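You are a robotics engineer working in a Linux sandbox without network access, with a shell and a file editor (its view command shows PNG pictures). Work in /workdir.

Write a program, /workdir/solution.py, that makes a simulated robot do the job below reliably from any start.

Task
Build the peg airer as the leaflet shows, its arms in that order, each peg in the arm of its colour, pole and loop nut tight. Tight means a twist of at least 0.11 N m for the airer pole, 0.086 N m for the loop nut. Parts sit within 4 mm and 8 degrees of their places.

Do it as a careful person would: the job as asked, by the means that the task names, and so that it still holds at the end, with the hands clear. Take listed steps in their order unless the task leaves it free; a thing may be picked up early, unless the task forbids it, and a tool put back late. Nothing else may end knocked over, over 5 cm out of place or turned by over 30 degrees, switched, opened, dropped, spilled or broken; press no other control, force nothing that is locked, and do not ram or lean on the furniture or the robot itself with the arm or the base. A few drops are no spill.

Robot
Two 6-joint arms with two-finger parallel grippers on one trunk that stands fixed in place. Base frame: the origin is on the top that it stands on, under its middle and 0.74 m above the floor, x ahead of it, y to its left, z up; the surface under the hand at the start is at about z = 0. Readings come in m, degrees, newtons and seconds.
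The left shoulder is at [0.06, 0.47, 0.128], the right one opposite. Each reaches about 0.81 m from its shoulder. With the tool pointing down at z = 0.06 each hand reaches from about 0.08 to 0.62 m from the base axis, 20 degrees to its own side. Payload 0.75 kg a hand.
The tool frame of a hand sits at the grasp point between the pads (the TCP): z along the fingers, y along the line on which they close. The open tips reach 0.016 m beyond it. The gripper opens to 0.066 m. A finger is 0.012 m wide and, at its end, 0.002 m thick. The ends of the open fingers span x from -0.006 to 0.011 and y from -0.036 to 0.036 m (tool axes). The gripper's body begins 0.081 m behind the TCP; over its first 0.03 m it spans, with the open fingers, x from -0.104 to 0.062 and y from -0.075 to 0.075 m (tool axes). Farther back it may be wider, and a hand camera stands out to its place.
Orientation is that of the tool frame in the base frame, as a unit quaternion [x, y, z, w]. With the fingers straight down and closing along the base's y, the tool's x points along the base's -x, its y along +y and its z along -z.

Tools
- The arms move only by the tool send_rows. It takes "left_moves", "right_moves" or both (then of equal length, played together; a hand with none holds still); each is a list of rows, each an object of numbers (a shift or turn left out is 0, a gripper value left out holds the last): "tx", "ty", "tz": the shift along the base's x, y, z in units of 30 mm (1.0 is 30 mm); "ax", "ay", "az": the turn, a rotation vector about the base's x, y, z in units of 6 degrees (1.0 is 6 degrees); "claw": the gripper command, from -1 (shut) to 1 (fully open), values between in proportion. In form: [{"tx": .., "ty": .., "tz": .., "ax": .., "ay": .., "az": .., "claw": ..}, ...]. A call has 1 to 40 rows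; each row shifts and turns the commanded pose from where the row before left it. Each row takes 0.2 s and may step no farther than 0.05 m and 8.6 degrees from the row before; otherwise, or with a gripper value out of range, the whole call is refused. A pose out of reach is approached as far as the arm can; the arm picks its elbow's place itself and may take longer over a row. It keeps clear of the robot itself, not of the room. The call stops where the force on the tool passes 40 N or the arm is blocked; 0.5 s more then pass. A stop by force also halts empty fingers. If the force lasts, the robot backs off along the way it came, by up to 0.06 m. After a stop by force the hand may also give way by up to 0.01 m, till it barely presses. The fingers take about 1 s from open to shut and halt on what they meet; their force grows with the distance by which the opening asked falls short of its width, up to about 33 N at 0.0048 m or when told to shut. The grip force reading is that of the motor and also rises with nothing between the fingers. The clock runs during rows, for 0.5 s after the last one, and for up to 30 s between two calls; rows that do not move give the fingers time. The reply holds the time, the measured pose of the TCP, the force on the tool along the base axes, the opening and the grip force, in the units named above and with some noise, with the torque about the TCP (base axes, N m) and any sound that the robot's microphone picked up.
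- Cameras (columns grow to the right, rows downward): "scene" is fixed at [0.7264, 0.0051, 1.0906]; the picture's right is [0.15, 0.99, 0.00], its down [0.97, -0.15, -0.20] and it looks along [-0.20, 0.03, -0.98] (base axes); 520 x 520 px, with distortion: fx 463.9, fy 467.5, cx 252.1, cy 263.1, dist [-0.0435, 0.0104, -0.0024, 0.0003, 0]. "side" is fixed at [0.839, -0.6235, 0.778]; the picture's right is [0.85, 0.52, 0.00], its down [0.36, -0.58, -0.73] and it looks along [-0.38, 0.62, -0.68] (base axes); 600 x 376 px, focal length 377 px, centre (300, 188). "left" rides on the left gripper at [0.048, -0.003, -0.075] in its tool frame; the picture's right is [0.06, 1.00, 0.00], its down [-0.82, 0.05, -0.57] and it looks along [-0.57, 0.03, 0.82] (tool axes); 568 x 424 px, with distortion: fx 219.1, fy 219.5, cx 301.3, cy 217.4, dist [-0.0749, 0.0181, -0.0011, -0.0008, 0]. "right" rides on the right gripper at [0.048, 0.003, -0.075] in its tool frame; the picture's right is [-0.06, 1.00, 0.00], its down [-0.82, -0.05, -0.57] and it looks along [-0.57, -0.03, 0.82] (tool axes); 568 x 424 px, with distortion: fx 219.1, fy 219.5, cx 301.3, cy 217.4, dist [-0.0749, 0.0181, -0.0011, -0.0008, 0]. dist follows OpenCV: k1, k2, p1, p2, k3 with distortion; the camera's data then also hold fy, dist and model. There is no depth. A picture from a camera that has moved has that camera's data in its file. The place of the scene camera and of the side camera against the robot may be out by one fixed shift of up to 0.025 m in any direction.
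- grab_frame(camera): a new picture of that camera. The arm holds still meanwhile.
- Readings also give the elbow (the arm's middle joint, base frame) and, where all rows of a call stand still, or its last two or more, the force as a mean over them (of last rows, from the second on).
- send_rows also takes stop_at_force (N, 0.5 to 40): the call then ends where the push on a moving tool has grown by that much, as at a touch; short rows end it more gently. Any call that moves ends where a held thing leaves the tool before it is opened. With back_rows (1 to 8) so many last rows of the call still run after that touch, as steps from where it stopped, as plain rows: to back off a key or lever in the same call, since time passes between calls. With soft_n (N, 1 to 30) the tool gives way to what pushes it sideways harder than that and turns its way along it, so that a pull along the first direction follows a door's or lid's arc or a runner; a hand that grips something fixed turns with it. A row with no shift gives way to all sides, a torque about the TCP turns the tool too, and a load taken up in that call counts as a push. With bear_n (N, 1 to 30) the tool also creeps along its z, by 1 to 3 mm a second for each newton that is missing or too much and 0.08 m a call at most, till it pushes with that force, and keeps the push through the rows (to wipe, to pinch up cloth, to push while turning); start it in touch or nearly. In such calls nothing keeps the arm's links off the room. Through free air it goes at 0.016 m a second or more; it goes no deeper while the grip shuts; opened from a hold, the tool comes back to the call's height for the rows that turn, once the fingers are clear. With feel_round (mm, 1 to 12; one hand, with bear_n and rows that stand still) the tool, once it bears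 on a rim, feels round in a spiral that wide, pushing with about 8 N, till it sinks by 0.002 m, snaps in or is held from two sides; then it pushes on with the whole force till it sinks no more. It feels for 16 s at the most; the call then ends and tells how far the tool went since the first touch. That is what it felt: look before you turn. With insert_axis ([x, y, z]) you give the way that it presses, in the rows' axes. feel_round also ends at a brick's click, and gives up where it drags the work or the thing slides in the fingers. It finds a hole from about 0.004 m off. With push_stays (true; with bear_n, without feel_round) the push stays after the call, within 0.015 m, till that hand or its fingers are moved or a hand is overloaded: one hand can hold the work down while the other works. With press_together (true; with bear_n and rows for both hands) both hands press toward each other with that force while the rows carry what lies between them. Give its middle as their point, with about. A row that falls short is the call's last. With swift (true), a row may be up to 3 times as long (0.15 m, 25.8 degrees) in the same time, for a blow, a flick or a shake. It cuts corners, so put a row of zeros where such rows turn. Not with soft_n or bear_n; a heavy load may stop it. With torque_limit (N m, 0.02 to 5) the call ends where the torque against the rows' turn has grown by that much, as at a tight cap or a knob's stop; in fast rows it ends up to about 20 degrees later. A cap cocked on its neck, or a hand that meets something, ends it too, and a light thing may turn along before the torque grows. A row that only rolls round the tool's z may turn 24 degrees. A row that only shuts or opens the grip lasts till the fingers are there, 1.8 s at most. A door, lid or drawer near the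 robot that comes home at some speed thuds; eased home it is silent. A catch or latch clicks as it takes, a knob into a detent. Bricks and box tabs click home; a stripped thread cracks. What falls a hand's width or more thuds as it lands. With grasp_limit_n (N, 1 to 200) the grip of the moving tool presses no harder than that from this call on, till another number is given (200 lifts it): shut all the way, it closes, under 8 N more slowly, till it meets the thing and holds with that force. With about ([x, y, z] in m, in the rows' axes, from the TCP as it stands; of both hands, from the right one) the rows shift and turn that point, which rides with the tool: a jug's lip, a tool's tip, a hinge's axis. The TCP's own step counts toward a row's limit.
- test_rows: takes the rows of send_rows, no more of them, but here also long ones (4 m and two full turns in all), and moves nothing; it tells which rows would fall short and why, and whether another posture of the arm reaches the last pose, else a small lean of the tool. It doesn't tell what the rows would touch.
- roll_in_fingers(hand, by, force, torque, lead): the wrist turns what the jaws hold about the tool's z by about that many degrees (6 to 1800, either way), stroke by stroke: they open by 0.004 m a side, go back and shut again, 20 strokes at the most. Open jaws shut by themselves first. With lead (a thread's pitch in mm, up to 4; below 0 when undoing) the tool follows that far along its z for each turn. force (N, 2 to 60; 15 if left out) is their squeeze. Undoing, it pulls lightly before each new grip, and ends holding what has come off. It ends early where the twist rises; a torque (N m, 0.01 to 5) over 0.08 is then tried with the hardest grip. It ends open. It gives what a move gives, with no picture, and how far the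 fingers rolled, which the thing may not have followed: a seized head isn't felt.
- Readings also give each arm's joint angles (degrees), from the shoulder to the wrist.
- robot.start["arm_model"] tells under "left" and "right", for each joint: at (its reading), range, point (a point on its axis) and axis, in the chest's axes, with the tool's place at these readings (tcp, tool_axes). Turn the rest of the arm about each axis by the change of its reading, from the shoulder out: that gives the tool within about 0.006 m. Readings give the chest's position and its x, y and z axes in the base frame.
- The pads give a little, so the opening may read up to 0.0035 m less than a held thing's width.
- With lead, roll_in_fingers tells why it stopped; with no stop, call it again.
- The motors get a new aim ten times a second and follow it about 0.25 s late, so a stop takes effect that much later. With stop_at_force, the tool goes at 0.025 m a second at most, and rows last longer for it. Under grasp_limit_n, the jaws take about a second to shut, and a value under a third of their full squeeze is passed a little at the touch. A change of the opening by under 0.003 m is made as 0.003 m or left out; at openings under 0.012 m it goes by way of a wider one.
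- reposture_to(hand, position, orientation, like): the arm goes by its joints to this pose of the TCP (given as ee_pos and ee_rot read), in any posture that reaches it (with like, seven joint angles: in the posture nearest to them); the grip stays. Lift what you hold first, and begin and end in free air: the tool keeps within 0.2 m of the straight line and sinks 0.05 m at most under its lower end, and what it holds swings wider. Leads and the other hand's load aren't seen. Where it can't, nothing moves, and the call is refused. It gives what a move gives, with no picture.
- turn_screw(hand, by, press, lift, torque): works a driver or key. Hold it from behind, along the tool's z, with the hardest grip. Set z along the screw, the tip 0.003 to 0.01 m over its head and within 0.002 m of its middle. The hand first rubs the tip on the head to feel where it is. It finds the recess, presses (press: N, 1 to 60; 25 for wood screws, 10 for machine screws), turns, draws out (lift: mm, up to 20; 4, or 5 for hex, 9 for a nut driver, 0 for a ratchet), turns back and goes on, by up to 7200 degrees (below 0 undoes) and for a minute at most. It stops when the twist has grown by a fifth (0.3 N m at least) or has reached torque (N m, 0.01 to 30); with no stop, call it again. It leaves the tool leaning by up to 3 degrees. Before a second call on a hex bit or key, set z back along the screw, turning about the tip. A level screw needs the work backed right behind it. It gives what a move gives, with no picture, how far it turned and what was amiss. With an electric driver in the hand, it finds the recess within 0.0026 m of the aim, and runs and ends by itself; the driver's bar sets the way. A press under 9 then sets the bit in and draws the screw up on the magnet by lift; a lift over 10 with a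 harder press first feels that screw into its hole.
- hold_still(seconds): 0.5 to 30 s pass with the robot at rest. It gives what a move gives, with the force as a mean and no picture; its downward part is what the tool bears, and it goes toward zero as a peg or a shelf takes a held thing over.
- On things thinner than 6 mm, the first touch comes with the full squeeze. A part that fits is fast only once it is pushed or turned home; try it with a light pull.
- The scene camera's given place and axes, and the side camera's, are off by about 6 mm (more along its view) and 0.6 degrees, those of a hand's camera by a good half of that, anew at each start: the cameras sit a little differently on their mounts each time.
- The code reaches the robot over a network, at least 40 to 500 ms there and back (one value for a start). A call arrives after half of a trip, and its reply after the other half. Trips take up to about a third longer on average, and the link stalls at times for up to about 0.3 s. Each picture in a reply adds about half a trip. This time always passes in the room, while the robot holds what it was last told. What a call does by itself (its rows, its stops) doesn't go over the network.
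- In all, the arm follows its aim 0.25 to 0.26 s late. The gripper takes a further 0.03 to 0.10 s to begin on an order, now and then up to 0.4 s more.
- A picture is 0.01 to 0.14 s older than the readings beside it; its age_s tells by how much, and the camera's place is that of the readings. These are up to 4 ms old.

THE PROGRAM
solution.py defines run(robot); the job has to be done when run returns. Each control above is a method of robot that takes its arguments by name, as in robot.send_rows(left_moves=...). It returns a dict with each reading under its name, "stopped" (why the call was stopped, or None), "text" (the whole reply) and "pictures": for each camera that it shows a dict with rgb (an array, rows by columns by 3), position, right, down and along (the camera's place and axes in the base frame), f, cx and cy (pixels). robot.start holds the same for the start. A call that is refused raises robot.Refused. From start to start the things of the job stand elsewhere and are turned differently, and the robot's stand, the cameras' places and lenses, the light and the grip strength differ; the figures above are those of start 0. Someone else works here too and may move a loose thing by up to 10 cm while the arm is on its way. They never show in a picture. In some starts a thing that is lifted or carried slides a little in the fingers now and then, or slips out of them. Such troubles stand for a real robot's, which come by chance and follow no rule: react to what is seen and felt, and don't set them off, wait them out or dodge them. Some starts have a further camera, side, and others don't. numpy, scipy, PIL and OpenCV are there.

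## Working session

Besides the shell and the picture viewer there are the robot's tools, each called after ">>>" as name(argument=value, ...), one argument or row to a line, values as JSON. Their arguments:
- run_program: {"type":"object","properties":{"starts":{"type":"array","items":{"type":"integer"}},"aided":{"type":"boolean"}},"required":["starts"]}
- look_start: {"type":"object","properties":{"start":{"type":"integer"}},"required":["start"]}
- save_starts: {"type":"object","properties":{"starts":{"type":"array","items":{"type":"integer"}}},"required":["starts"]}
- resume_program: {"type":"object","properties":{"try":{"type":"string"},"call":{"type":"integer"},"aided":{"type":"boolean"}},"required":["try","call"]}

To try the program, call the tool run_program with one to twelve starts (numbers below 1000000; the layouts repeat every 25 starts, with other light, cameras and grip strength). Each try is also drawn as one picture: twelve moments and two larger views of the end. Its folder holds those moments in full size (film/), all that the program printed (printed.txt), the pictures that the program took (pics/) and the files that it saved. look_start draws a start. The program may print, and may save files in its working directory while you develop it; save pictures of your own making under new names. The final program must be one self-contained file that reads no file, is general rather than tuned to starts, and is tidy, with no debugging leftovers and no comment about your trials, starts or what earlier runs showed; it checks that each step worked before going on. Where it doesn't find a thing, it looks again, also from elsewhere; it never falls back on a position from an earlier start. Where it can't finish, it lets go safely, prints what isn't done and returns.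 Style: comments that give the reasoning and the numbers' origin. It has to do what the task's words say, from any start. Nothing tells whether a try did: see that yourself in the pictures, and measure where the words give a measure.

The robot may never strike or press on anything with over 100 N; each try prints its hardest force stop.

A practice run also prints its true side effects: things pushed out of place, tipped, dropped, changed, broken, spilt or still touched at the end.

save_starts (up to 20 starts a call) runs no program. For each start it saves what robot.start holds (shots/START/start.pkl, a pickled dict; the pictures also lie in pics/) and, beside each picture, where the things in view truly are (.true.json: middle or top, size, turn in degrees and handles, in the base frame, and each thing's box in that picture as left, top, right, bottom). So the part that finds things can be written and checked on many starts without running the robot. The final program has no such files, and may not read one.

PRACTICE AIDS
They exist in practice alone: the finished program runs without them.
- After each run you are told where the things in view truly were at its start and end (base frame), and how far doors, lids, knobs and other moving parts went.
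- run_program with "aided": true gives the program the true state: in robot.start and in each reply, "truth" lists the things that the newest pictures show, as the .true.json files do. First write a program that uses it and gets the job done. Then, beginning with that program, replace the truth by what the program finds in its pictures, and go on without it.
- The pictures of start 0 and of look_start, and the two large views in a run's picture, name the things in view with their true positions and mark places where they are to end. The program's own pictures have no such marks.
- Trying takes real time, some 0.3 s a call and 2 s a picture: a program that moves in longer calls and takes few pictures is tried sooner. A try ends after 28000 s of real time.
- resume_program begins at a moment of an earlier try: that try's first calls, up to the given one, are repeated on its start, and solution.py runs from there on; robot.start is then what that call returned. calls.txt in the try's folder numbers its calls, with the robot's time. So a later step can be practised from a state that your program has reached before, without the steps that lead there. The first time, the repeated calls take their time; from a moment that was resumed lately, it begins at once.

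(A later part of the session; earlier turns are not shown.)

View /workdir/v/scenes.png

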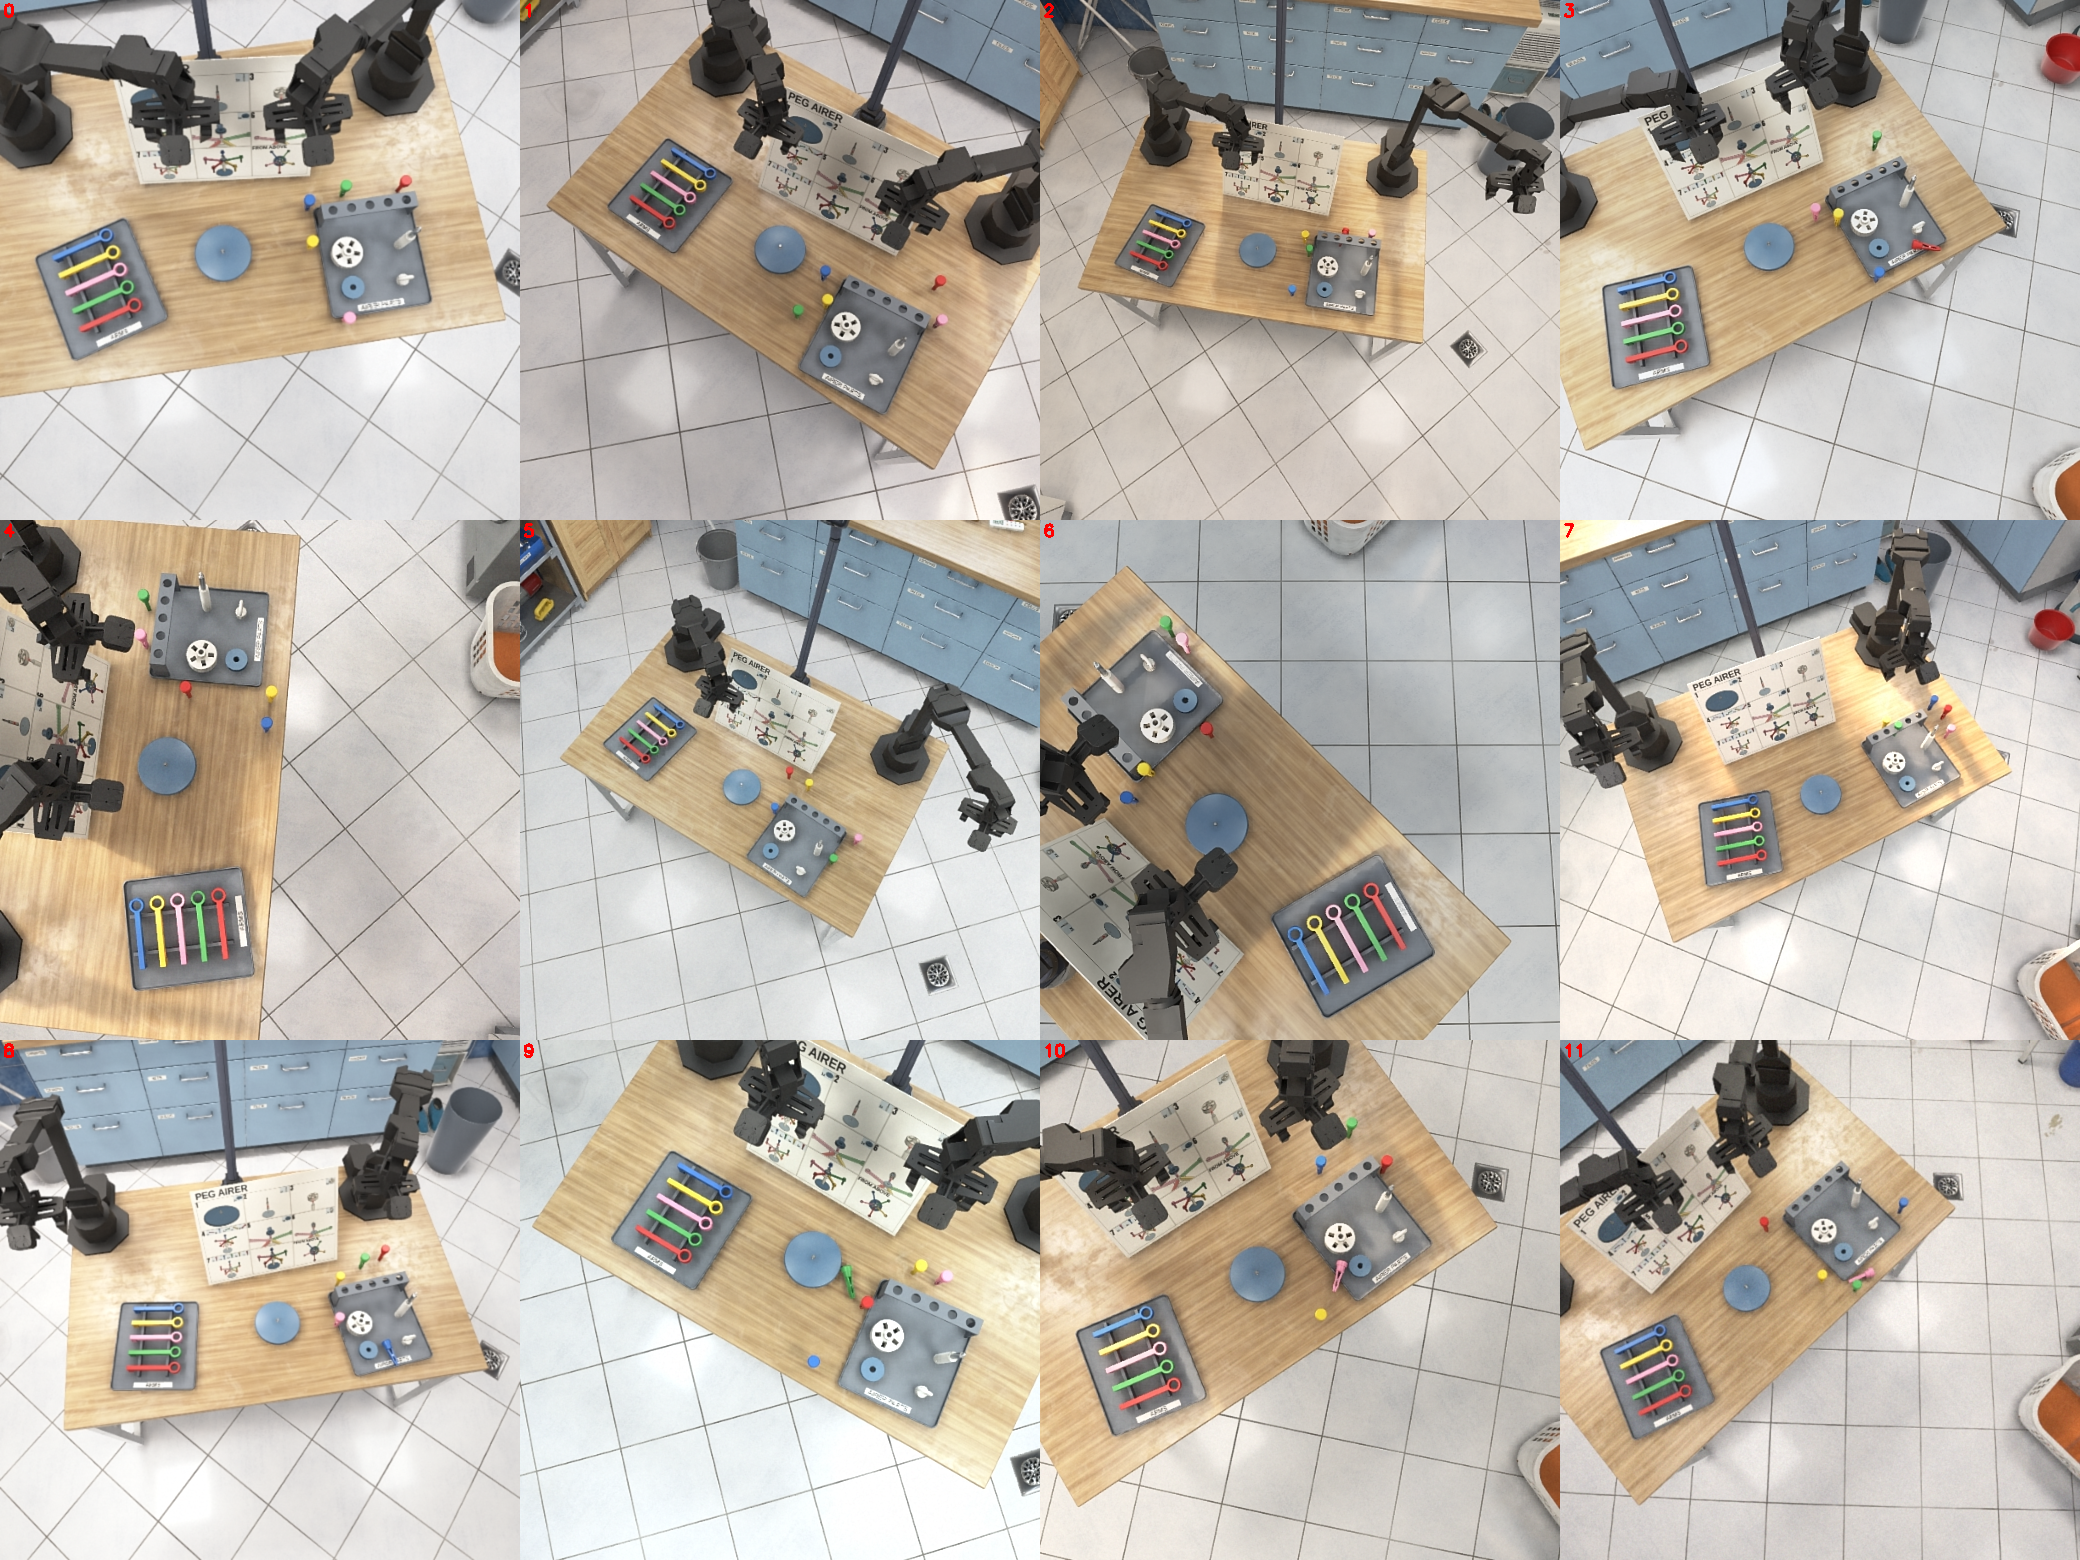

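View /workdir/v/side0.png

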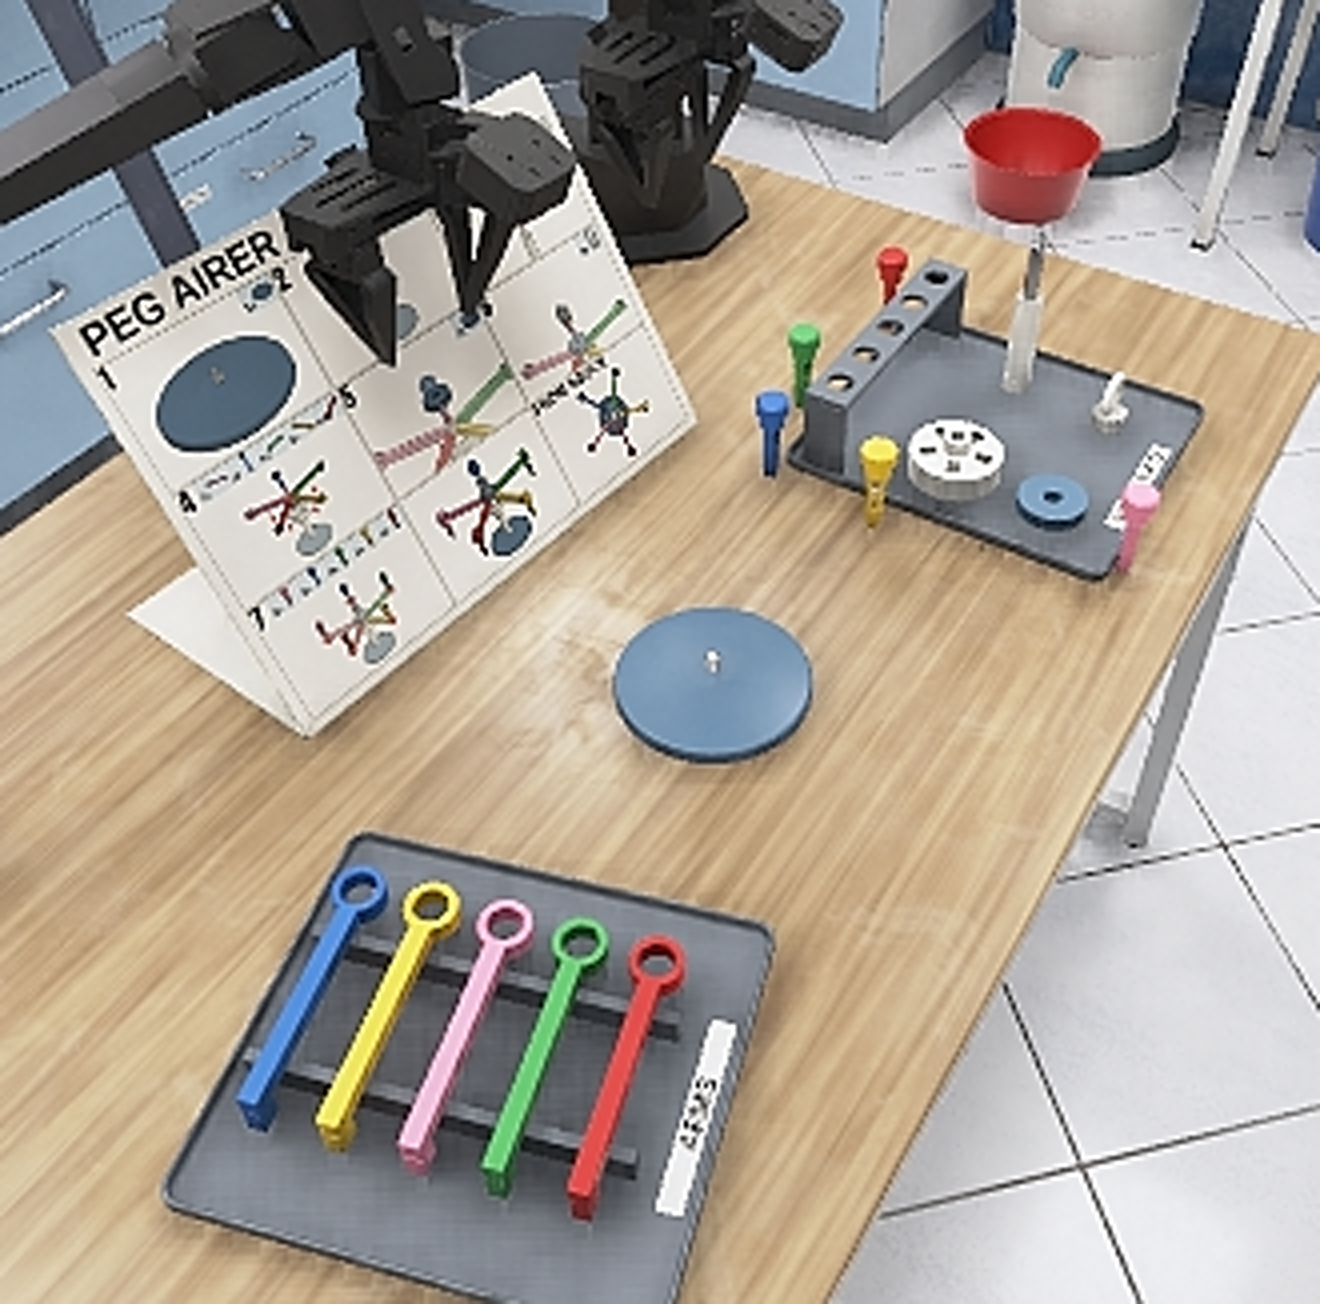

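```bash
cd /workdir; cat > dev/tr.py <<'E'
import json,glob
def truth(i):
    T={}
    for f in glob.glob(f'/workdir/shots/{i}/pics/*.true.json'):
        for t in json.load(open(f))['things']: T[t['name']]=t
    return T
E
python3 - <<'E'
import sys; sys.path.insert(0,'dev')
from tr import *
import pickle
for i in list(range(25))+[25,26,28]:
    T=truth(i)
    def s(n,sz=False):
        if n not in T: return '?'
        t=T[n]; return f"({t['centre'][0]*1000:.0f},{t['centre'][1]*1000:.0f},y{t['yaw']:.0f})"+(f"TILT{t['tilt']}z{t['foot_top_z']}" if t['tilt']>0 else '')
    print(i,'foot',s('airer foot'),'hub',s('airer hub'),'pole',s('airer pole'),'nut',s('loop nut'),'leaf',s('airer leaflet'),'pinkarm',s('pink airer arm'))
    print('    pegs',*[c[0]+s(c+' swivel peg') for c in ['red','yellow','green','blue','pink']])
sizes={}
for i in range(40):
    for n,t in truth(i).items():
        if t['tilt']==0: sizes.setdefault(n,set()).add(tuple(t['size']))
print(sizes)
for i in range(25):
    d=pickle.load(open(f'shots/{i}/start.pkl','rb'))
    print(i,d['left_ee_pos'],d['right_ee_pos'],d['chest position'])
E
```

```text
0 foot (453,-29,y98) hub (498,260,y90) pole (495,390,y90) nut (580,380,y90) leaf (175,10,y84) pinkarm (479,-328,y106)
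    pegs r(361,416,y125) y(470,176,y-161) g(352,276,y-100) b(374,186,y95) p(651,227,y109)
1 foot (456,3,y65) hub (540,257,y95) pole (525,386,y95) nut (611,384,y95) leaf (222,49,y95) pinkarm (477,-335,y89)
    pegs r(322,393,y-179) y(521,186,y119) g(584,141,y-178) b(461,142,y73) p(408,443,y-105)
2 foot (467,1,y108) hub (498,260,y90) pole (495,390,y90) nut (580,380,y90) leaf (175,37,y86) pinkarm (489,-350,y77)
    pegs r(374,303,y-103)TILT96z[0.0, 0.033] y(410,166,y164) g(460,188,y4) b(614,152,y-71) p(367,398,y-115)
3 foot (455,-2,y80) hub (519,255,y89) pole (519,385,y89) nut (603,373,y89) leaf (190,48,y89) pinkarm (498,-347,y76)
    pegs r(659,366,y-40)TILT89z[0.003, 0.03] y(485,191,y2) g(323,408,y21) b(673,201,y-80) p(443,146,y-97)
4 foot (444,-8,y110) hub (498,260,y90) pole (495,390,y90) nut (580,380,y90) leaf (183,18,y90) pinkarm (518,-363,y102)
    pegs r(477,163,y125) y(670,169,y-108) g(354,374,y-65) b(665,97,y-144) p(360,277,y159)
5 foot (459,34,y72) hub (525,248,y86) pole (531,378,y86) nut (615,363,y86) leaf (189,11,y90) pinkarm (458,-360,y82)
    pegs r(342,160,y0) y(347,241,y43) g(536,436,y-81) b(482,184,y-3) p(434,474,y-73)
6 foot (439,-37,y84) hub (498,210,y90) pole (495,340,y90) nut (580,330,y90) leaf (187,-66,y92) pinkarm (469,-399,y74)
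    pegs r(566,112,y78) y(415,143,y30) g(666,347,y-111) b(349,125,y66) p(665,294,y43)
7 foot (493,-19,y97) hub (507,251,y92) pole (499,381,y92) nut (584,374,y92) leaf ? pinkarm (493,-307,y75)
    pegs r(430,501,y-171) y(376,287,y93) g(415,308,y-74) b(377,480,y-25) p(499,468,y110)
8 foot (483,73,y101) hub (525,312,y96) pole (510,441,y96) nut (596,440,y96) leaf (216,83,y95) pinkarm (489,-286,y83)
    pegs r(316,436,y-58) y(388,277,y142) g(336,366,y108) b(625,383,y-77)TILT82z[-0.004, 0.031] p(516,245,y14)
9 foot (445,25,y120) hub (520,258,y95) pole (506,387,y95) nut (591,385,y95) leaf (194,-39,y88) pinkarm (500,-291,y89)
    pegs r(487,179,y48) y(356,245,y168) g(451,126,y-45)TILT83z[-0.013, 0.032] b(657,139,y-165) p(349,305,y-88)
10 foot (480,41,y60) hub (520,255,y93) pole (509,385,y93) nut (595,380,y93) leaf (176,7,y90) pinkarm (497,-304,y80)
    pegs r(435,443,y151) y(650,109,y-103) g(310,427,y104) b(349,311,y-12) p(595,200,y-140)TILT89z[0.003, 0.03]
11 foot (467,-15,y80) hub (498,260,y90) pole (495,390,y90) nut (580,380,y90) leaf (176,-26,y95) pinkarm (471,-353,y73)
    pegs r(376,143,y118) y(599,156,y-158) g(683,206,y10) b(603,470,y-52) p(667,247,y-112)TILT82z[-0.009, 0.028]
12 foot (475,2,y98) hub (498,260,y90) pole (495,390,y90) nut (580,380,y90) leaf (176,20,y89) pinkarm (493,-307,y82)
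    pegs r(630,185,y67) y(579,472,y-60) g(445,170,y105) b(415,479,y98) p(581,173,y-150)
13 foot (472,5,y115) hub (516,253,y84) pole (527,383,y84) nut (611,363,y84) leaf (181,29,y91) pinkarm (476,-310,y93)
    pegs r(661,386,y-42)TILT90z[0.003, 0.03] y(675,277,y22) g(325,438,y157) b(484,434,y16)TILT89z[0.003, 0.03] p(377,210,y-43)
14 foot (484,69,y95) hub (498,310,y90) pole (495,440,y90) nut (580,430,y90) leaf (201,87,y85) pinkarm (484,-271,y90)
    pegs r(329,414,y-119) y(678,187,y128)TILT83z[-0.011, 0.029] g(318,495,y-62) b(686,320,y151) p(478,222,y-7)
15 foot (477,-49,y67) hub (530,203,y95) pole (515,332,y95) nut (601,330,y95) leaf (193,-31,y90) pinkarm (494,-386,y100)
    pegs r(490,444,y-127) y(356,198,y-171) g(683,345,y-45) b(333,346,y-136) p(326,403,y9)
16 foot (492,29,y120) hub (498,260,y90) pole (495,390,y90) nut (580,380,y90) leaf (180,29,y92) pinkarm (488,-310,y77)
    pegs r(364,233,y-15) y(328,456,y47) g(654,390,y61)TILT94z[-0.001, 0.032] b(354,298,y57) p(597,464,y151)
17 foot (463,16,y93) hub (519,302,y90) pole (517,432,y90) nut (602,422,y90) leaf ? pinkarm (481,-278,y82)
    pegs r(662,412,y115)TILT97z[-0.001, 0.035] y(349,218,y-176) g(663,365,y120)TILT97z[-0.001, 0.036] b(415,499,y-16) p(420,234,y-25)
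18 foot (445,28,y104) hub (512,248,y94) pole (500,378,y94) nut (586,374,y94) leaf (161,-27,y91) pinkarm (495,-322,y103)
    pegs r(327,371,y-64) y(372,238,y-116) g(658,401,y170) b(537,482,y-116) p(628,447,y51)
19 foot (462,25,y111) hub (498,310,y90) pole (495,440,y90) nut (580,430,y90) leaf (226,59,y86) pinkarm (487,-219,y91)
    pegs r(483,198,y33) y(658,301,y-16) g(558,507,y31) b(671,240,y-104) p(339,422,y88)
20 foot (477,-79,y72) hub (498,210,y90) pole (495,340,y90) nut (580,330,y90) leaf (187,-62,y90) pinkarm (493,-328,y85)
    pegs r(537,119,y164) y(617,256,y-174)TILT82z[-0.004, 0.031] g(348,345,y155) b(371,410,y90) p(635,413,y-67)
21 foot (415,-37,y78) hub (459,214,y89) pole (459,344,y89) nut (544,333,y89) leaf (167,-7,y91) pinkarm (437,-347,y84)
    pegs r(321,334,y-78) y(446,125,y16) g(304,101,y82) b(304,390,y159) p(573,282,y-48)TILT82z[-0.004, 0.031]
22 foot (488,-21,y67) hub (510,249,y84) pole (520,379,y84) nut (604,360,y84) leaf (177,30,y95) pinkarm (485,-340,y82)
    pegs r(373,237,y-74) y(377,341,y-44) g(343,174,y52) b(558,437,y120) p(593,172,y-36)TILT94z[-0.001, 0.032]
23 foot (464,-42,y73) hub (485,253,y92) pole (477,383,y92) nut (562,377,y92) leaf (172,35,y86) pinkarm (500,-295,y84)
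    pegs r(629,152,y157) y(319,192,y-110) g(669,224,y-38) b(339,444,y-91) p(434,446,y-78)TILT96z[-0.001, 0.034]
24 foot (463,-27,y97) hub (471,254,y92) pole (464,384,y92) nut (550,377,y92) leaf (191,51,y96) pinkarm (490,-299,y98)
    pegs r(667,290,y-66) y(531,445,y57) g(331,426,y-4) b(596,368,y54)TILT77z[-0.004, 0.039] p(539,186,y-98)
25 foot (453,-29,y98) hub (498,260,y90) pole (495,390,y90) nut (580,380,y90) leaf (175,10,y84) pinkarm (479,-328,y106)
    pegs r(361,416,y125) y(470,176,y-161) g(352,276,y-100) b(374,186,y95) p(651,227,y109)
26 foot (456,3,y65) hub (540,257,y95) pole (525,386,y95) nut (611,384,y95) leaf (222,49,y95) pinkarm (477,-335,y89)
    pegs r(322,393,y-179) y(521,186,y119) g(584,141,y-178) b(461,142,y73) p(408,443,y-105)
28 foot (455,-2,y80) hub (519,255,y89) pole (519,385,y89) nut (603,374,y89) leaf (190,48,y89) pinkarm (498,-346,y77)
    pegs r(659,367,y-40)TILT89z[0.003, 0.03] y(485,191,y2) g(323,408,y21) b(673,201,y-80) p(443,146,y-97)
{'airer foot': {(0.136, 0.136, 0.032)}, 'airer hub': {(0.071, 0.072, 0.037)}, 'red airer arm': {(0.149, 0.029, 0.032)}, 'red swivel peg': {(0.026, 0.026, 0.076)}, 'yellow airer arm': {(0.149, 0.029, 0.032)}, 'yellow swivel peg': {(0.026, 0.026, 0.076)}, 'green airer arm': {(0.149, 0.029, 0.032)}, 'green swivel peg': {(0.026, 0.026, 0.076)}, 'blue airer arm': {(0.149, 0.029, 0.032)}, 'blue swivel peg': {(0.026, 0.026, 0.076)}, 'pink airer arm': {(0.149, 0.029, 0.032)}, 'pink swivel peg': {(0.026, 0.026, 0.076)}, 'clamp disc': {(0.054, 0.051, 0.012)}, 'airer pole': {(0.022, 0.022, 0.152)}, 'loop nut': {(0.039, 0.026, 0.05)}, 'airer leaflet': {(0.42, 0.193, 0.265)}, 'airer parts tray': {(0.24, 0.27, 0.074)}, 'airer arm tray': {(0.24, 0.27, 0.024)}}
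0 [0.3134, 0.1667, 0.2683] [0.2807, -0.0733, 0.2669] [0.0001, -0.0, 0.1281]
1 [0.3408, 0.2431, 0.2682] [0.339, -0.1034, 0.2673] [0.0001, 0.0001, 0.1281]
2 [0.2951, 0.7451, 0.2655] [0.2834, -0.0627, 0.2676] [-0.0001, -0.0, 0.128]
3 [0.3053, 0.1811, 0.3074] [0.2825, -0.0679, 0.2672] [0.0002, 0.0, 0.128]
4 [0.3272, 0.1382, 0.2669] [0.3335, -0.1191, 0.2673] [-0.0, 0.0002, 0.1279]
5 [0.3014, 0.7434, 0.2582] [0.3425, -0.0917, 0.2665] [0.0001, 0.0002, 0.128]
6 [0.3352, 0.1149, 0.2673] [0.3259, -0.1389, 0.2668] [0.0001, 0.0001, 0.1279]
7 [0.3458, 0.2977, 0.2682] [0.3005, -0.4703, 0.3258] [-0.0001, -0.0001, 0.128]
8 [0.331, 0.3297, 0.307] [0.3003, -0.47, 0.3253] [0.0, 0.0001, 0.1282]
9 [0.306, 0.1791, 0.269] [0.3265, -0.137, 0.2682] [-0.0, 0.0002, 0.1281]
10 [0.3319, 0.2562, 0.2683] [0.2831, -0.0665, 0.2677] [0.0, -0.0, 0.1282]
11 [0.3116, 0.169, 0.2684] [0.2828, -0.063, 0.2677] [-0.0, 0.0, 0.128]
12 [0.3018, 0.1858, 0.2684] [0.2834, -0.0624, 0.2676] [0.0001, 0.0001, 0.128]
13 [0.2635, 0.7684, 0.2644] [0.2863, -0.0485, 0.2664] [0.0001, -0.0001, 0.1279]
14 [0.2913, 0.2023, 0.2688] [0.2858, -0.0515, 0.2666] [-0.0001, 0.0001, 0.128]
15 [0.2772, 0.757, 0.2632] [0.2862, -0.05, 0.2667] [0.0001, 0.0, 0.1281]
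16 [0.3112, 0.1696, 0.2676] [0.284, -0.0605, 0.2667] [-0.0, 0.0, 0.128]
17 [0.241, 0.7817, 0.2644] [0.3004, -0.4697, 0.3259] [0.0001, -0.0001, 0.1282]
18 [0.2877, 0.2073, 0.3012] [0.3005, -0.4701, 0.325] [0.0001, 0.0001, 0.1279]
19 [0.3074, 0.1768, 0.2895] [0.284, -0.0606, 0.2663] [-0.0001, 0.0, 0.1278]
20 [0.3265, 0.1393, 0.2672] [0.3248, -0.1415, 0.2682] [-0.0, -0.0002, 0.1279]
21 [0.2951, 0.1969, 0.269] [0.3421, -0.093, 0.2672] [-0.0001, 0.0001, 0.128]
22 [0.3106, 0.1714, 0.3085] [0.3363, -0.1133, 0.2671] [-0.0001, 0.0001, 0.1278]
23 [0.3049, 0.1817, 0.2682] [0.3375, -0.1075, 0.2673] [0.0002, -0.0001, 0.1281]
24 [0.2832, 0.7597, 0.257] [0.3421, -0.0944, 0.2668] [0.0001, 0.0002, 0.128]
```

```bash
cd /workdir; cat > dev/base0.py <<'E'
import numpy as np, pickle, cv2
from scipy.spatial.transform import Rotation as Rot
np.set_printoptions(precision=4, suppress=True, linewidth=200)
DOWN = np.array([[-1.,0,0],[0,1,0],[0,0,-1]])
def rz(d): return Rot.from_euler('z',d,degrees=True).as_matrix()
def ry(d): return Rot.from_euler('y',d,degrees=True).as_matrix()
def rx(d): return Rot.from_euler('x',d,degrees=True).as_matrix()
class H:
    def __init__(s, robot, name):
        s.r=robot; s.n=name; s.last=robot.start
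        s.p=s.pos(); s.R=s.rot()
    def pos(s): return np.array(s.last[s.n+'_ee_pos'])
    def rot(s): return Rot.from_quat(s.last[s.n+'_ee_rot']).as_matrix()
    def go(s,p=None,R=None,claw=None,step=0.03,hold=0,v=True,**kw):
        p=s.p if p is None else np.array(p,float); R=s.R if R is None else R
        d=p-s.p; rv=Rot.from_matrix(R@s.R.T).as_rotvec(degrees=True)
        n=max(1,int(np.ceil(max(np.linalg.norm(d)/step,np.linalg.norm(rv)/8))))
        row=dict(zip(['tx','ty','tz','ax','ay','az'],map(float,list(d/n/0.03)+list(rv/n/6))))
        if claw is not None: row['claw']=claw
        rows=[row]*n+[{'tx':0.0}]*hold
        for i in range(0,len(rows),40):
            s.last=s.r.send_rows(**{s.n+'_moves':rows[i:i+40]},**kw)
            if s.last['stopped']: break
        s.p=p; s.R=R
        if v: s.say()
        return s.last
    def say(s):
        L=s.last
        print(s.n,'t',L['clock'],'cmd',s.p,'err',((s.pos()-s.p)*1000).round(1),'rot',Rot.from_matrix(s.rot()@s.R.T).as_rotvec(degrees=True).round(1),'F',L[s.n+'_ft_force'],'M',L[s.n+'_moment'],'w',L[s.n+'_gripper_width'],'g',L[s.n+'_grasp_force'],'q',L[s.n+'_joint angles'],L['stopped'],list(L['pictures']))
LOG=[]
def snap(robot,cam,tag=''):
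    r=robot.grab_frame(camera=cam); r['tag']=tag; LOG.append(r); return r
def dump(): pickle.dump(LOG,open('log.pkl','wb'))
E
cat dev/base0.py > solution.py; cat >> solution.py <<'E'
def run(robot):
    L=H(robot,'left'); R=H(robot,'right')
    print([a for a in dir(robot) if not a.startswith('_')])
    L.go([0.40,0.40,0.28]); print(L.last['text'])
    R.go([0.36,-0.05,0.28])
    R.go([0.36,-0.05,0.28],rz(90)@DOWN)
    R.go([0.33,0.0,0.25],rz(174)@ry(-15)@DOWN)
    r=snap(robot,'right'); print(r['text'], r.keys(), {k:v for k,v in r['pictures']['right'].items() if k!='rgb'})
    for y in (-0.12,0.0,0.12):
        R.go([0.235,y,0.24]); snap(robot,'right')
    for y in (0.12,0.0,-0.12):
        R.go([0.275,y,0.14]); snap(robot,'right')
    for y in (-0.13,0.0,0.13):
        R.go([0.30,y,0.08]); snap(robot,'right')
    R.go([0.40,0,0.2]); R.go(R=rz(90)@DOWN); R.go([0.45,-0.03,0.06],rz(0)@DOWN); snap(robot,'right')
    R.go([0.48,-0.33,0.10],rz(106)@DOWN); snap(robot,'right')
    R.go([0.49,-0.37,0.07],rz(106)@DOWN); snap(robot,'right')
    R.go([0.40,-0.37,0.25],rz(0)@DOWN)
    L.go([0.498,0.26,0.25]); snap(robot,'left')
    L.go([0.498,0.26,0.12]); snap(robot,'left')
    L.go([0.498,0.26,0.07]); snap(robot,'left')
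    L.go([0.58,0.26,0.07]); snap(robot,'left')
    L.go([0.58,0.26,0.2])
    L.go([0.495,0.39,0.2]); snap(robot,'left')
    L.go([0.58,0.38,0.2]);
    L.go([0.58,0.38,0.1]); snap(robot,'left')
    snap(robot,'scene'); snap(robot,'side')
    dump()
E
```

```text
(no output)
```

>>> run_program(
  starts=[0],
  aided=true,
)

```text
start 0: the program ran to its end; ended at 56 s after 48 calls; force stops 0; side effects: none; picture: runs/003_start0/film.png
truly, at the start (base frame, m): airer foot middle [0.453, -0.029, 0.016], turned 98.0 degrees; airer hub middle [0.498, 0.26, 0.023], turned 90.0 degrees; red airer arm middle [0.566, -0.303, 0.022], turned 106.0 degrees; red swivel peg middle [0.361, 0.416, 0.038], turned 125.0 degrees; yellow airer arm middle [0.436, -0.341, 0.022], turned 106.0 degrees; yellow swivel peg middle [0.47, 0.176, 0.038], turned -161.0 degrees; green airer arm middle [0.522, -0.316, 0.022], turned 106.0 degrees; green swivel peg middle [0.352, 0.276, 0.038], turned -100.0 degrees; blue airer arm middle [0.393, -0.353, 0.022], turned 106.0 degrees; blue swivel peg middle [0.374, 0.186, 0.038], turned 95.0 degrees; pink airer arm middle [0.479, -0.328, 0.022], turned 106.0 degrees; pink swivel peg middle [0.651, 0.227, 0.038], turned 109.0 degrees; clamp disc middle [0.58, 0.26, 0.01], turned 90.0 degrees; airer pole middle [0.495, 0.39, 0.08], turned 90.0 degrees; loop nut middle [0.58, 0.38, 0.029], turned 90.0 degrees; airer leaflet middle [0.175, 0.01, 0.133], turned 84.0 degrees
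truly, at the end (base frame, m): airer foot middle [0.453, -0.029, 0.016], turned 98.0 degrees; airer hub middle [0.498, 0.26, 0.023], turned 90.0 degrees; red airer arm middle [0.566, -0.303, 0.022], turned 106.0 degrees; red swivel peg middle [0.361, 0.416, 0.038], turned 125.0 degrees; yellow airer arm middle [0.436, -0.341, 0.022], turned 106.0 degrees; yellow swivel peg middle [0.47, 0.176, 0.038], turned -161.0 degrees; green airer arm middle [0.522, -0.316, 0.022], turned 106.0 degrees; green swivel peg middle [0.352, 0.276, 0.038], turned -100.0 degrees; blue airer arm middle [0.393, -0.353, 0.022], turned 106.0 degrees; blue swivel peg middle [0.374, 0.186, 0.038], turned 95.0 degrees; pink airer arm middle [0.479, -0.328, 0.022], turned 106.0 degrees; pink swivel peg middle [0.651, 0.227, 0.038], turned 109.0 degrees; clamp disc middle [0.58, 0.26, 0.01], turned 90.0 degrees; airer pole middle [0.495, 0.39, 0.08], turned 90.0 degrees; loop nut middle [0.58, 0.38, 0.029], turned 90.0 degrees; airer parts tray middle [0.51, 0.32, 0.037], turned 90.0 degrees
, 49.0, 7.0, 103.1, -51.4] None []
right t 29.7 cmd [0.4 0.  0.2] err [  -9.5 -107.6   14. ] rot [ -6.3  -8.  -75.1] F [-14.7, -18.2, -10.8] M [0.32, -0.14, 0.09] w 0.0659 g 0.2 q [50.7, 34.0, 0.0, 42.9, -8.0, 108.6, 33.7] None []
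right t 32.7 cmd [ 0.45 -0.03  0.06] err [ -10.3 -106.    19.2] rot [ -8.9   5.3 -74.9] F [3.6, 3.7, 4.7] M [-0.26, 0.22, 0.03] w 0.0659 g 0.0 q [40.1, 40.5, 0.0, 57.4, 3.1, 91.2, 115.0] None []
right t 36.5 cmd [ 0.48 -0.33  0.1 ] err [ -11.  -105.8    6.9] rot [ -4.5  -7.9 -75.5] F [14.4, 2.8, 0.6] M [-0.1, 0.3, -0.02] w 0.0659 g 0.0 q [8.8, 12.1, 0.0, 98.3, -8.9, 67.9, -18.4] None []
right t 37.8 cmd [ 0.49 -0.37  0.07] err [  -9.9 -105.8   20.8] rot [ -2.9  -9.4 -75.5] F [3.8, 0.7, 5.0] M [-0.09, 0.3, -0.05] w 0.0659 g 0.0 q [2.9, 13.3, 0.0, 99.9, -8.8, 62.3, -23.8] None []
right t 41.5 cmd [ 0.4  -0.37  0.25] err [  -5.8 -105.6    6.1] rot [ -9.7   7.3 -74.6] F [-1.2, 0.7, -7.0] M [-0.06, -0.32, 0.04] w 0.0659 g 0.1 q [0.8, 2.6, 0.0, 82.3, -3.0, 106.1, 75.1] None []
left t 43.4 cmd [0.498 0.26  0.25 ] err [-2.7  3.2  1.9] rot [-0.6  0.2  0.1] F [-16.0, 8.4, -10.4] M [-0.17, -0.18, -0.06] w 0.0659 g 0.1 q [25.3, 29.1, 0.0, 43.3, 0.3, 108.2, 25.6] None []
left t 45.3 cmd [0.498 0.26  0.12 ] err [-1.   0.7 -3.8] rot [-0.2  0.8  0.1] F [9.3, -4.4, 1.4] M [0.03, 0.21, -0.04] w 0.0659 g 0.0 q [25.5, 28.0, 0.0, 71.4, 0.2, 82.0, 25.6] None []
left t 46.6 cmd [0.498 0.26  0.07 ] err [-1.2  0.2  6.6] rot [-0.8 -0.2  0.1] F [2.6, -0.6, 4.4] M [0.06, 0.23, -0.01] w 0.0659 g 0.1 q [25.6, 29.0, 0.0, 77.6, 0.3, 73.6, 25.6] None []
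left t 48.1 cmd [0.58 0.26 0.07] err [-6.1  0.4 -0.6] rot [-0.5  0.2  0.1] F [-19.9, 6.8, -2.5] M [-0.13, -0.17, 0.03] w 0.0659 g 0.2 q [22.1, 46.4, 0.0, 47.9, 0.2, 86.4, 22.3] None []
left t 49.8 cmd [0.58 0.26 0.2 ] err [ -2.6   0.  -38.8] rot [-0.7 -0.2  0.1] F [-7.8, 2.5, -0.4] M [-0.02, -0.24, 0.07] w 0.0659 g 0.1 q [22.1, 54.3, 0.0, 14.9, 0.1, 110.9, 22.3] None []
left t 51.8 cmd [0.495 0.39  0.2  ] err [  0.3  -1.3 -51.1] rot [-0.2  1.7  0. ] F [15.4, -3.3, 3.2] M [0.07, 0.19, 0.03] w 0.0659 g 0.1 q [10.6, 19.0, 0.0, 79.4, 0.1, 83.8, 10.6] None []
left t 53.3 cmd [0.58 0.38 0.2 ] err [ -4.1   0.9 -41. ] rot [-0.6  0.2  0.1] F [-18.0, 2.4, -5.5] M [0.02, -0.18, 0.03] w 0.0659 g 0.1 q [9.8, 36.8, 0.0, 48.2, 0.1, 95.8, 9.9] None []
left t 54.7 cmd [0.58 0.38 0.1 ] err [ -3.7   0.4 -34.5] rot [-0.7 -0.1  0.1] F [2.8, 0.1, 4.0] M [0.08, 0.18, 0.0] w 0.0659 g 0.1 q [9.8, 38.0, 0.0, 64.1, 0.1, 78.2, 9.9] None []
```

```bash
cd /workdir; ls runs/003_start0 runs/003_start0/*/; head -60 runs/003_start0/printed.txt | cut -c1-900; head -20 runs/003_start0/calls.txt | cut -c1-300
```

```text
runs/003_start0:
calls.txt
film
film.png
log.pkl
pics
printed.txt
solution.py

runs/003_start0/film/:
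00_0s.png
01_6s.png
02_12s.png
03_17s.png
04_23s.png
05_30s.png
06_36s.png
07_41s.png
08_47s.png
09_52s.png
10_55s.png
11_56s.png

runs/003_start0/pics/:
000_left.json
000_left.png
000_right.json
000_right.png
000_scene.json
000_scene.png
000_side.json
000_side.png
006_right.json
006_right.png
008_right.json
008_right.png
011_right.json
011_right.png
013_right.json
013_right.png
015_right.json
015_right.png
018_right.json
018_right.png
020_right.json
020_right.png
022_right.json
022_right.png
025_right.json
025_right.png
027_right.json
027_right.png
032_right.json
032_right.png
035_right.json
035_right.png
037_right.json
037_right.png
041_left.json
041_left.png
043_left.json
043_left.png
046_left.json
046_left.png
048_left.json
048_left.png
052_left.json
052_left.png
055_left.json
055_left.png
056_scene.json
056_scene.png
057_side.json
057_side.png
['Refused', 'start']
left t 2.4 cmd [0.4  0.4  0.28] err [ 0.3 -1.7 -5.2] rot [-0.3  1.3  0. ] F [-2.1, 0.3, -7.2] M [0.03, -0.25, 0.04] w 0.0659 g 0.0 q [11.9, -0.4, 0.0, 81.5, 0.1, 100.6, 11.9] None []
clock: 2.4
left_ee_pos: [0.4003, 0.3983, 0.2748]
left_ee_rot: [-0.001, 1.0, 0.002, -0.015]
left_ft_force: [-2.1, 0.3, -7.2]
left_moment: [0.03, -0.25, 0.04]
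left_gripper_width: 0.0659
left_grasp_force: 0.0
left_joint angles: [11.9, -0.4, 0.0, 81.5, 0.1, 100.6, 11.9]
left_elbow: [0.116, 0.4581, 0.4281]
right_ee_pos: [0.2807, -0.0733, 0.2669]
right_ee_rot: [-0.001, 1.0, -0.006, -0.004]
right_ft_force: [-0.6, -1.0, -1.9]
right_moment: [0.24, -0.11, -0.01]
right_gripper_width: 0.0659
right_grasp_force: 0.0
right_joint angles: [60.9, 22.2, 0.0, 51.6, 0.2, 107.0, 60.8]
right_elbow: [0.1418, -0.3228, 0.3829]
left joints allow a turn about the tool's z of: [180.0, -160.0]
chest position: [0.0001, -0.0, 0.1281]
chest axes: [[1.0, 0.0, 0.0], [0.0, 1.0, 0.0], [0.0, 0.0, 1.0]]
right t 3.7 cmd [ 0.36 -0.05  0.28] err [-27.4  -9.6  -2.3] rot [0.3 0.  0.1] F [-5.3, -7.0, -3.9] M [0.23, -0.14, -0.03] w 0.0659 g 0.0 q [56.3, 41.6, 0.0, 15.1, 0.2, 123.8, 56.2] None []
right t 6.4 cmd [ 0.36 -0.05  0.28] err [-27.3  -8.7  -3.1] rot [ -0.1   1.2 -22.8] F [-3.6, -3.1, 0.1] M [0.26, -0.26, -0.06] w 0.0659 g 0.0 q [56.0, 42.8, 0.0, 12.9, 1.3, 124.9, -10.4] None []
right t 8.1 cmd [0.33 0.   0.25] err [ -9.7 -42.2  14.3] rot [-13.2  -4.2 -75.2] F [-3.8, -4.5, -1.2] M [0.29, -0.27, -0.15] w 0.0659 g 0.1 q [55.9, 44.2, 0.0, 13.4, 8.3, 123.6, -37.3] None []
taken dict_keys(['stopped', 'text', 'taken', 'truth', 'pictures', 'tag']) {'position': array([ 0.3321, -0.0934,  0.3356]), 'right': array([-0.9909, -0.0771,  0.1102]), 'down': array([0.0071, 0.7886, 0.6149]), 'along': array([-0.1343,  0.61  , -0.781 ]), 'f': 219.1, 'cx': 301.3, 'cy': 217.4, 'fy': 219.5, 'dist': array([-0.0749,  0.0181, -0.0011, -0.0008,  0.    ]), 'model': 'radial', 'age_s': 0.047}
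right t 10.3 cmd [ 0.235 -0.12   0.24 ] err [ -5.  -41.2  13.5] rot [-14.4  -4.2 -74.8] F [7.3, 10.7, 7.0] M [-0.23, 0.22, 0.08] w 0.0659 g 0.0 q [57.1, 0.2, 0.0, 85.3, 7.2, 96.8, -40.0] None []
right t 12.1 cmd [0.235 0.    0.24 ] err [ -7.8 -46.6  15.6] rot [-13.1  -4.4 -75. ] F [-6.5, -15.2, -11.5] M [0.25, -0.19, -0.04] w 0.0659 g 0.1 q [65.4, 20.9, 0.0, 56.2, 7.1, 103.0, -30.9] None []
right t 13.8 cmd [0.235 0.12  0.24 ] err [  -7.  -105.6   15. ] rot [-12.9  -4.5 -75.1] F [-3.0, -5.6, -1.2] M [0.34, -0.18, -0.05] w 0.0659 g 0.1 q [68.2, 45.3, 0.0, 13.2, 8.0, 121.0, -25.5] None []
right t 15.5 cmd [0.275 0.12  0.14 ] err [ -10.4 -105.5   -1.4] rot [-15.3  -4.6 -74.8] F [10.3, 22.1, 4.7] M [-0.26, 0.2, -0.03] w 0.0659 g 0.1 q [64.4, 38.6, 0.0, 49.3, 7.1, 94.4, -33.0] None []
right t 17.2 cmd [0.275 0.    0.14 ] err [ -10.5 -103.9    4.4] rot [-14.7  -4.3 -74.8] F [8.5, 14.1, 1.4] M [-0.22, 0.21, 0.01] w 0.0659 g 0.0 q [57.5, 14.8, 0.0, 86.9, 7.1, 81.1, -41.7] None []
right t 19.0 cmd [ 0.275 -0.12   0.14 ] err [  -8.3 -104.4   11.5] rot [-14.2  -3.8 -74.9] F [8.6, 9.4, 3.4] M [-0.2, 0.32, 0.0] w 0.0659 g 0.1 q [45.7, -3.0, 0.0, 108.8, 7.0, 77.9, -53.8] None []
right t 20.7 cmd [ 0.3  -0.13  0.08] err [ -10.2 -106.1   22.2] rot [-12.5  -4.1 -75. ] F [1.4, 1.4, 6.4] M [-0.25, 0.24, 0.04] w 0.0659 g 0.0 q [41.5, 0.8, 0.0, 114.2, 7.1, 67.6, -59.4] None []
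right t 22.6 cmd [0.3  0.   0.08] err [ -10.2 -111.9   14.1] rot [-13.1  -4.2 -74.9] F [-7.7, -11.1, -2.3] M [0.2, -0.22, 0.03] w 0.0659 g 0.0 q [54.1, 17.8, 0.0, 92.3, 7.3, 71.6, -46.3] None []
right t 24.5 cmd [0.3  0.13 0.08] err [ -10.3 -111.2   13. ] rot [-13.2  -4.2 -74.9] F [-11.2, -19.8, -3.3] M [0.31, -0.06, -0.02] w 0.0659 g 0.0 q [62.2, 41.3, 0.0, 53.1, 7.2, 86.4, -36.2] None []
right t 26.8 cmd [0.4 0.  0.2] err [  -8.8 -105.1   -7.4] rot [-15.7  -3.6 -74.9] F [-2.5, -1.4, -7.5] M [0.27, -0.18, -0.08] w 0.0659 g 0.2 q [45.0, 32.9, 0.0, 49.0, 7.0, 103.1, -51.4] None []
right t 29.7 cmd [0.4 0.  0.2] err [  -9.5 -107.6   14. ] rot [ -6.3  -8.  -75.1] F [-14.7, -18.2, -10.8] M [0.32, -0.14, 0.09] w 0.0659 g 0.2 q [50.7, 34.0, 0.0, 42.9, -8.0, 108.6, 33.7] None []
right t 32.7 cmd [ 0.45 -0.03  0.06] err [ -10.3 -106.    19.2] rot [ -8.9   5.3 -74.9] F [3.6, 3.7, 4.7] M [-0.26, 0.22, 0.03] w 0.0659 g 0.0 q [40.1, 40.5, 0.0, 57.4, 3.1, 91.2, 115.0] None []
right t 36.5 cmd [ 0.48 -0.33  0.1 ] err [ -11.  -105.8    6.9] rot [ -4.5  -7.9 -75.5] F [14.4, 2.8, 0.6] M [-0.1, 0.3, -0.02] w 0.0659 g 0.0 q [8.8, 12.1, 0.0, 98.3, -8.9, 67.9, -18.4] None []
right t 37.8 cmd [ 0.49 -0.37  0.07] err [  -9.9 -105.8   20.8] rot [ -2.9  -9.4 -75.5] F [3.8, 0.7, 5.0] M [-0.09, 0.3, -0.05] w 0.0659 g 0.0 q [2.9, 13.3, 0.0, 99.9, -8.8, 62.3, -23.8] None []
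right t 41.5 cmd [ 0.4  -0.37  0.25] err [  -5.8 -105.6    6.1] rot [ -9.7   7.3 -74.6] F [-1.2, 0.7, -7.0] M [-0.06, -0.32, 0.04] w 0.0659 g 0.1 q [0.8, 2.6, 0.0, 82.3, -3.0, 106.1, 75.1] None []
left t 43.4 cmd [0.498 0.26  0.25 ] err [-2.7  3.2  1.9] rot [-0.6  0.2  0.1] F [-16.0, 8.4, -10.4] M [-0.17, -0.18, -0.06] w 0.0659 g 0.1 q [25.3, 29.1, 0.0, 43.3, 0.3, 108.2, 25.6] None []
left t 45.3 cmd [0.498 0.26  0.12 ] err [-1.   0.7 -3.8] rot [-0.2  0.8  0.1] F [9.3, -4.4, 1.4] M [0.03, 0.21, -0.04] w 0.0659 g 0.0 q [25.5, 28.0, 0.0, 71.4, 0.2, 82.0, 25.6] None []
left t 46.6 cmd [0.498 0.26  0.07 ] err [-1.2  0.2  6.6] rot [-0.8 -0.2  0.1] F [2.6, -0.6, 4.4] M [0.06, 0.23, -0.01] w 0.0659 g 0.1 q [25.6, 29.0, 0.0, 77.6, 0.3, 73.6, 25.6] None []
left t 48.1 cmd [0.58 0.26 0.07] err [-6.1  0.4 -0.6] rot [-0.5  0.2  0.1] F [-19.9, 6.8, -2.5] M [-0.13, -0.17, 0.03] w 0.0659 g 0.2 q [22.1, 46.4, 0.0, 47.9, 0.2, 86.4, 22.3] None []
left t 49.8 cmd [0.58 0.26 0.2 ] err [ -2.6   0.  -38.8] rot [-0.7 -0.2  0.1] F [-7.8, 2.5, -0.4] M [-0.02, -0.24, 0.07] w 0.0659 g 0.1 q [22.1, 54.3, 0.0, 14.9, 0.1, 110.9, 22.3] None []
left t 51.8 cmd [0.495 0.39  0.2  ] err [  0.3  -1.3 -51.1] rot [-0.2  1.7  0. ] F [15.4, -3.3, 3.2] M [0.07, 0.19, 0.03] w 0.0659 g 0.1 q [10.6, 19.0, 0.0, 79.4, 0.1, 83.8, 10.6] None []
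left t 53.3 cmd [0.58 0.38 0.2 ] err [ -4.1   0.9 -41. ] rot [-0.6  0.2  0.1] F [-18.0, 2.4, -5.5] M [0.02, -0.18, 0.03] w 0.0659 g 0.1 q [9.8, 36.8, 0.0, 48.2, 0.1, 95.8, 9.9] None []
left t 54.7 cmd [0.58 0.38 0.1 ] err [ -3.7   0.4 -34.5] rot [-0.7 -0.1  0.1] F [2.8, 0.1, 4.0] M [0.08, 0.18, 0.0] w 0.0659 g 0.1 q [9.8, 38.0, 0.0, 64.1, 0.1, 78.2, 9.9] None []
1 2.4 s send_rows
2 3.7 s send_rows
3 6.4 s send_rows
4 8.1 s send_rows
5 8.2 s grab_frame
6 10.3 s send_rows
7 10.5 s grab_frame
8 12.1 s send_rows
9 12.2 s grab_frame
10 13.8 s send_rows
11 13.9 s grab_frame
12 15.5 s send_rows
13 15.7 s grab_frame
14 17.2 s send_rows
15 17.5 s grab_frame
16 19.0 s send_rows
17 19.2 s grab_frame
18 20.7 s send_rows
19 20.8 s grab_frame
20 22.6 s send_rows
```

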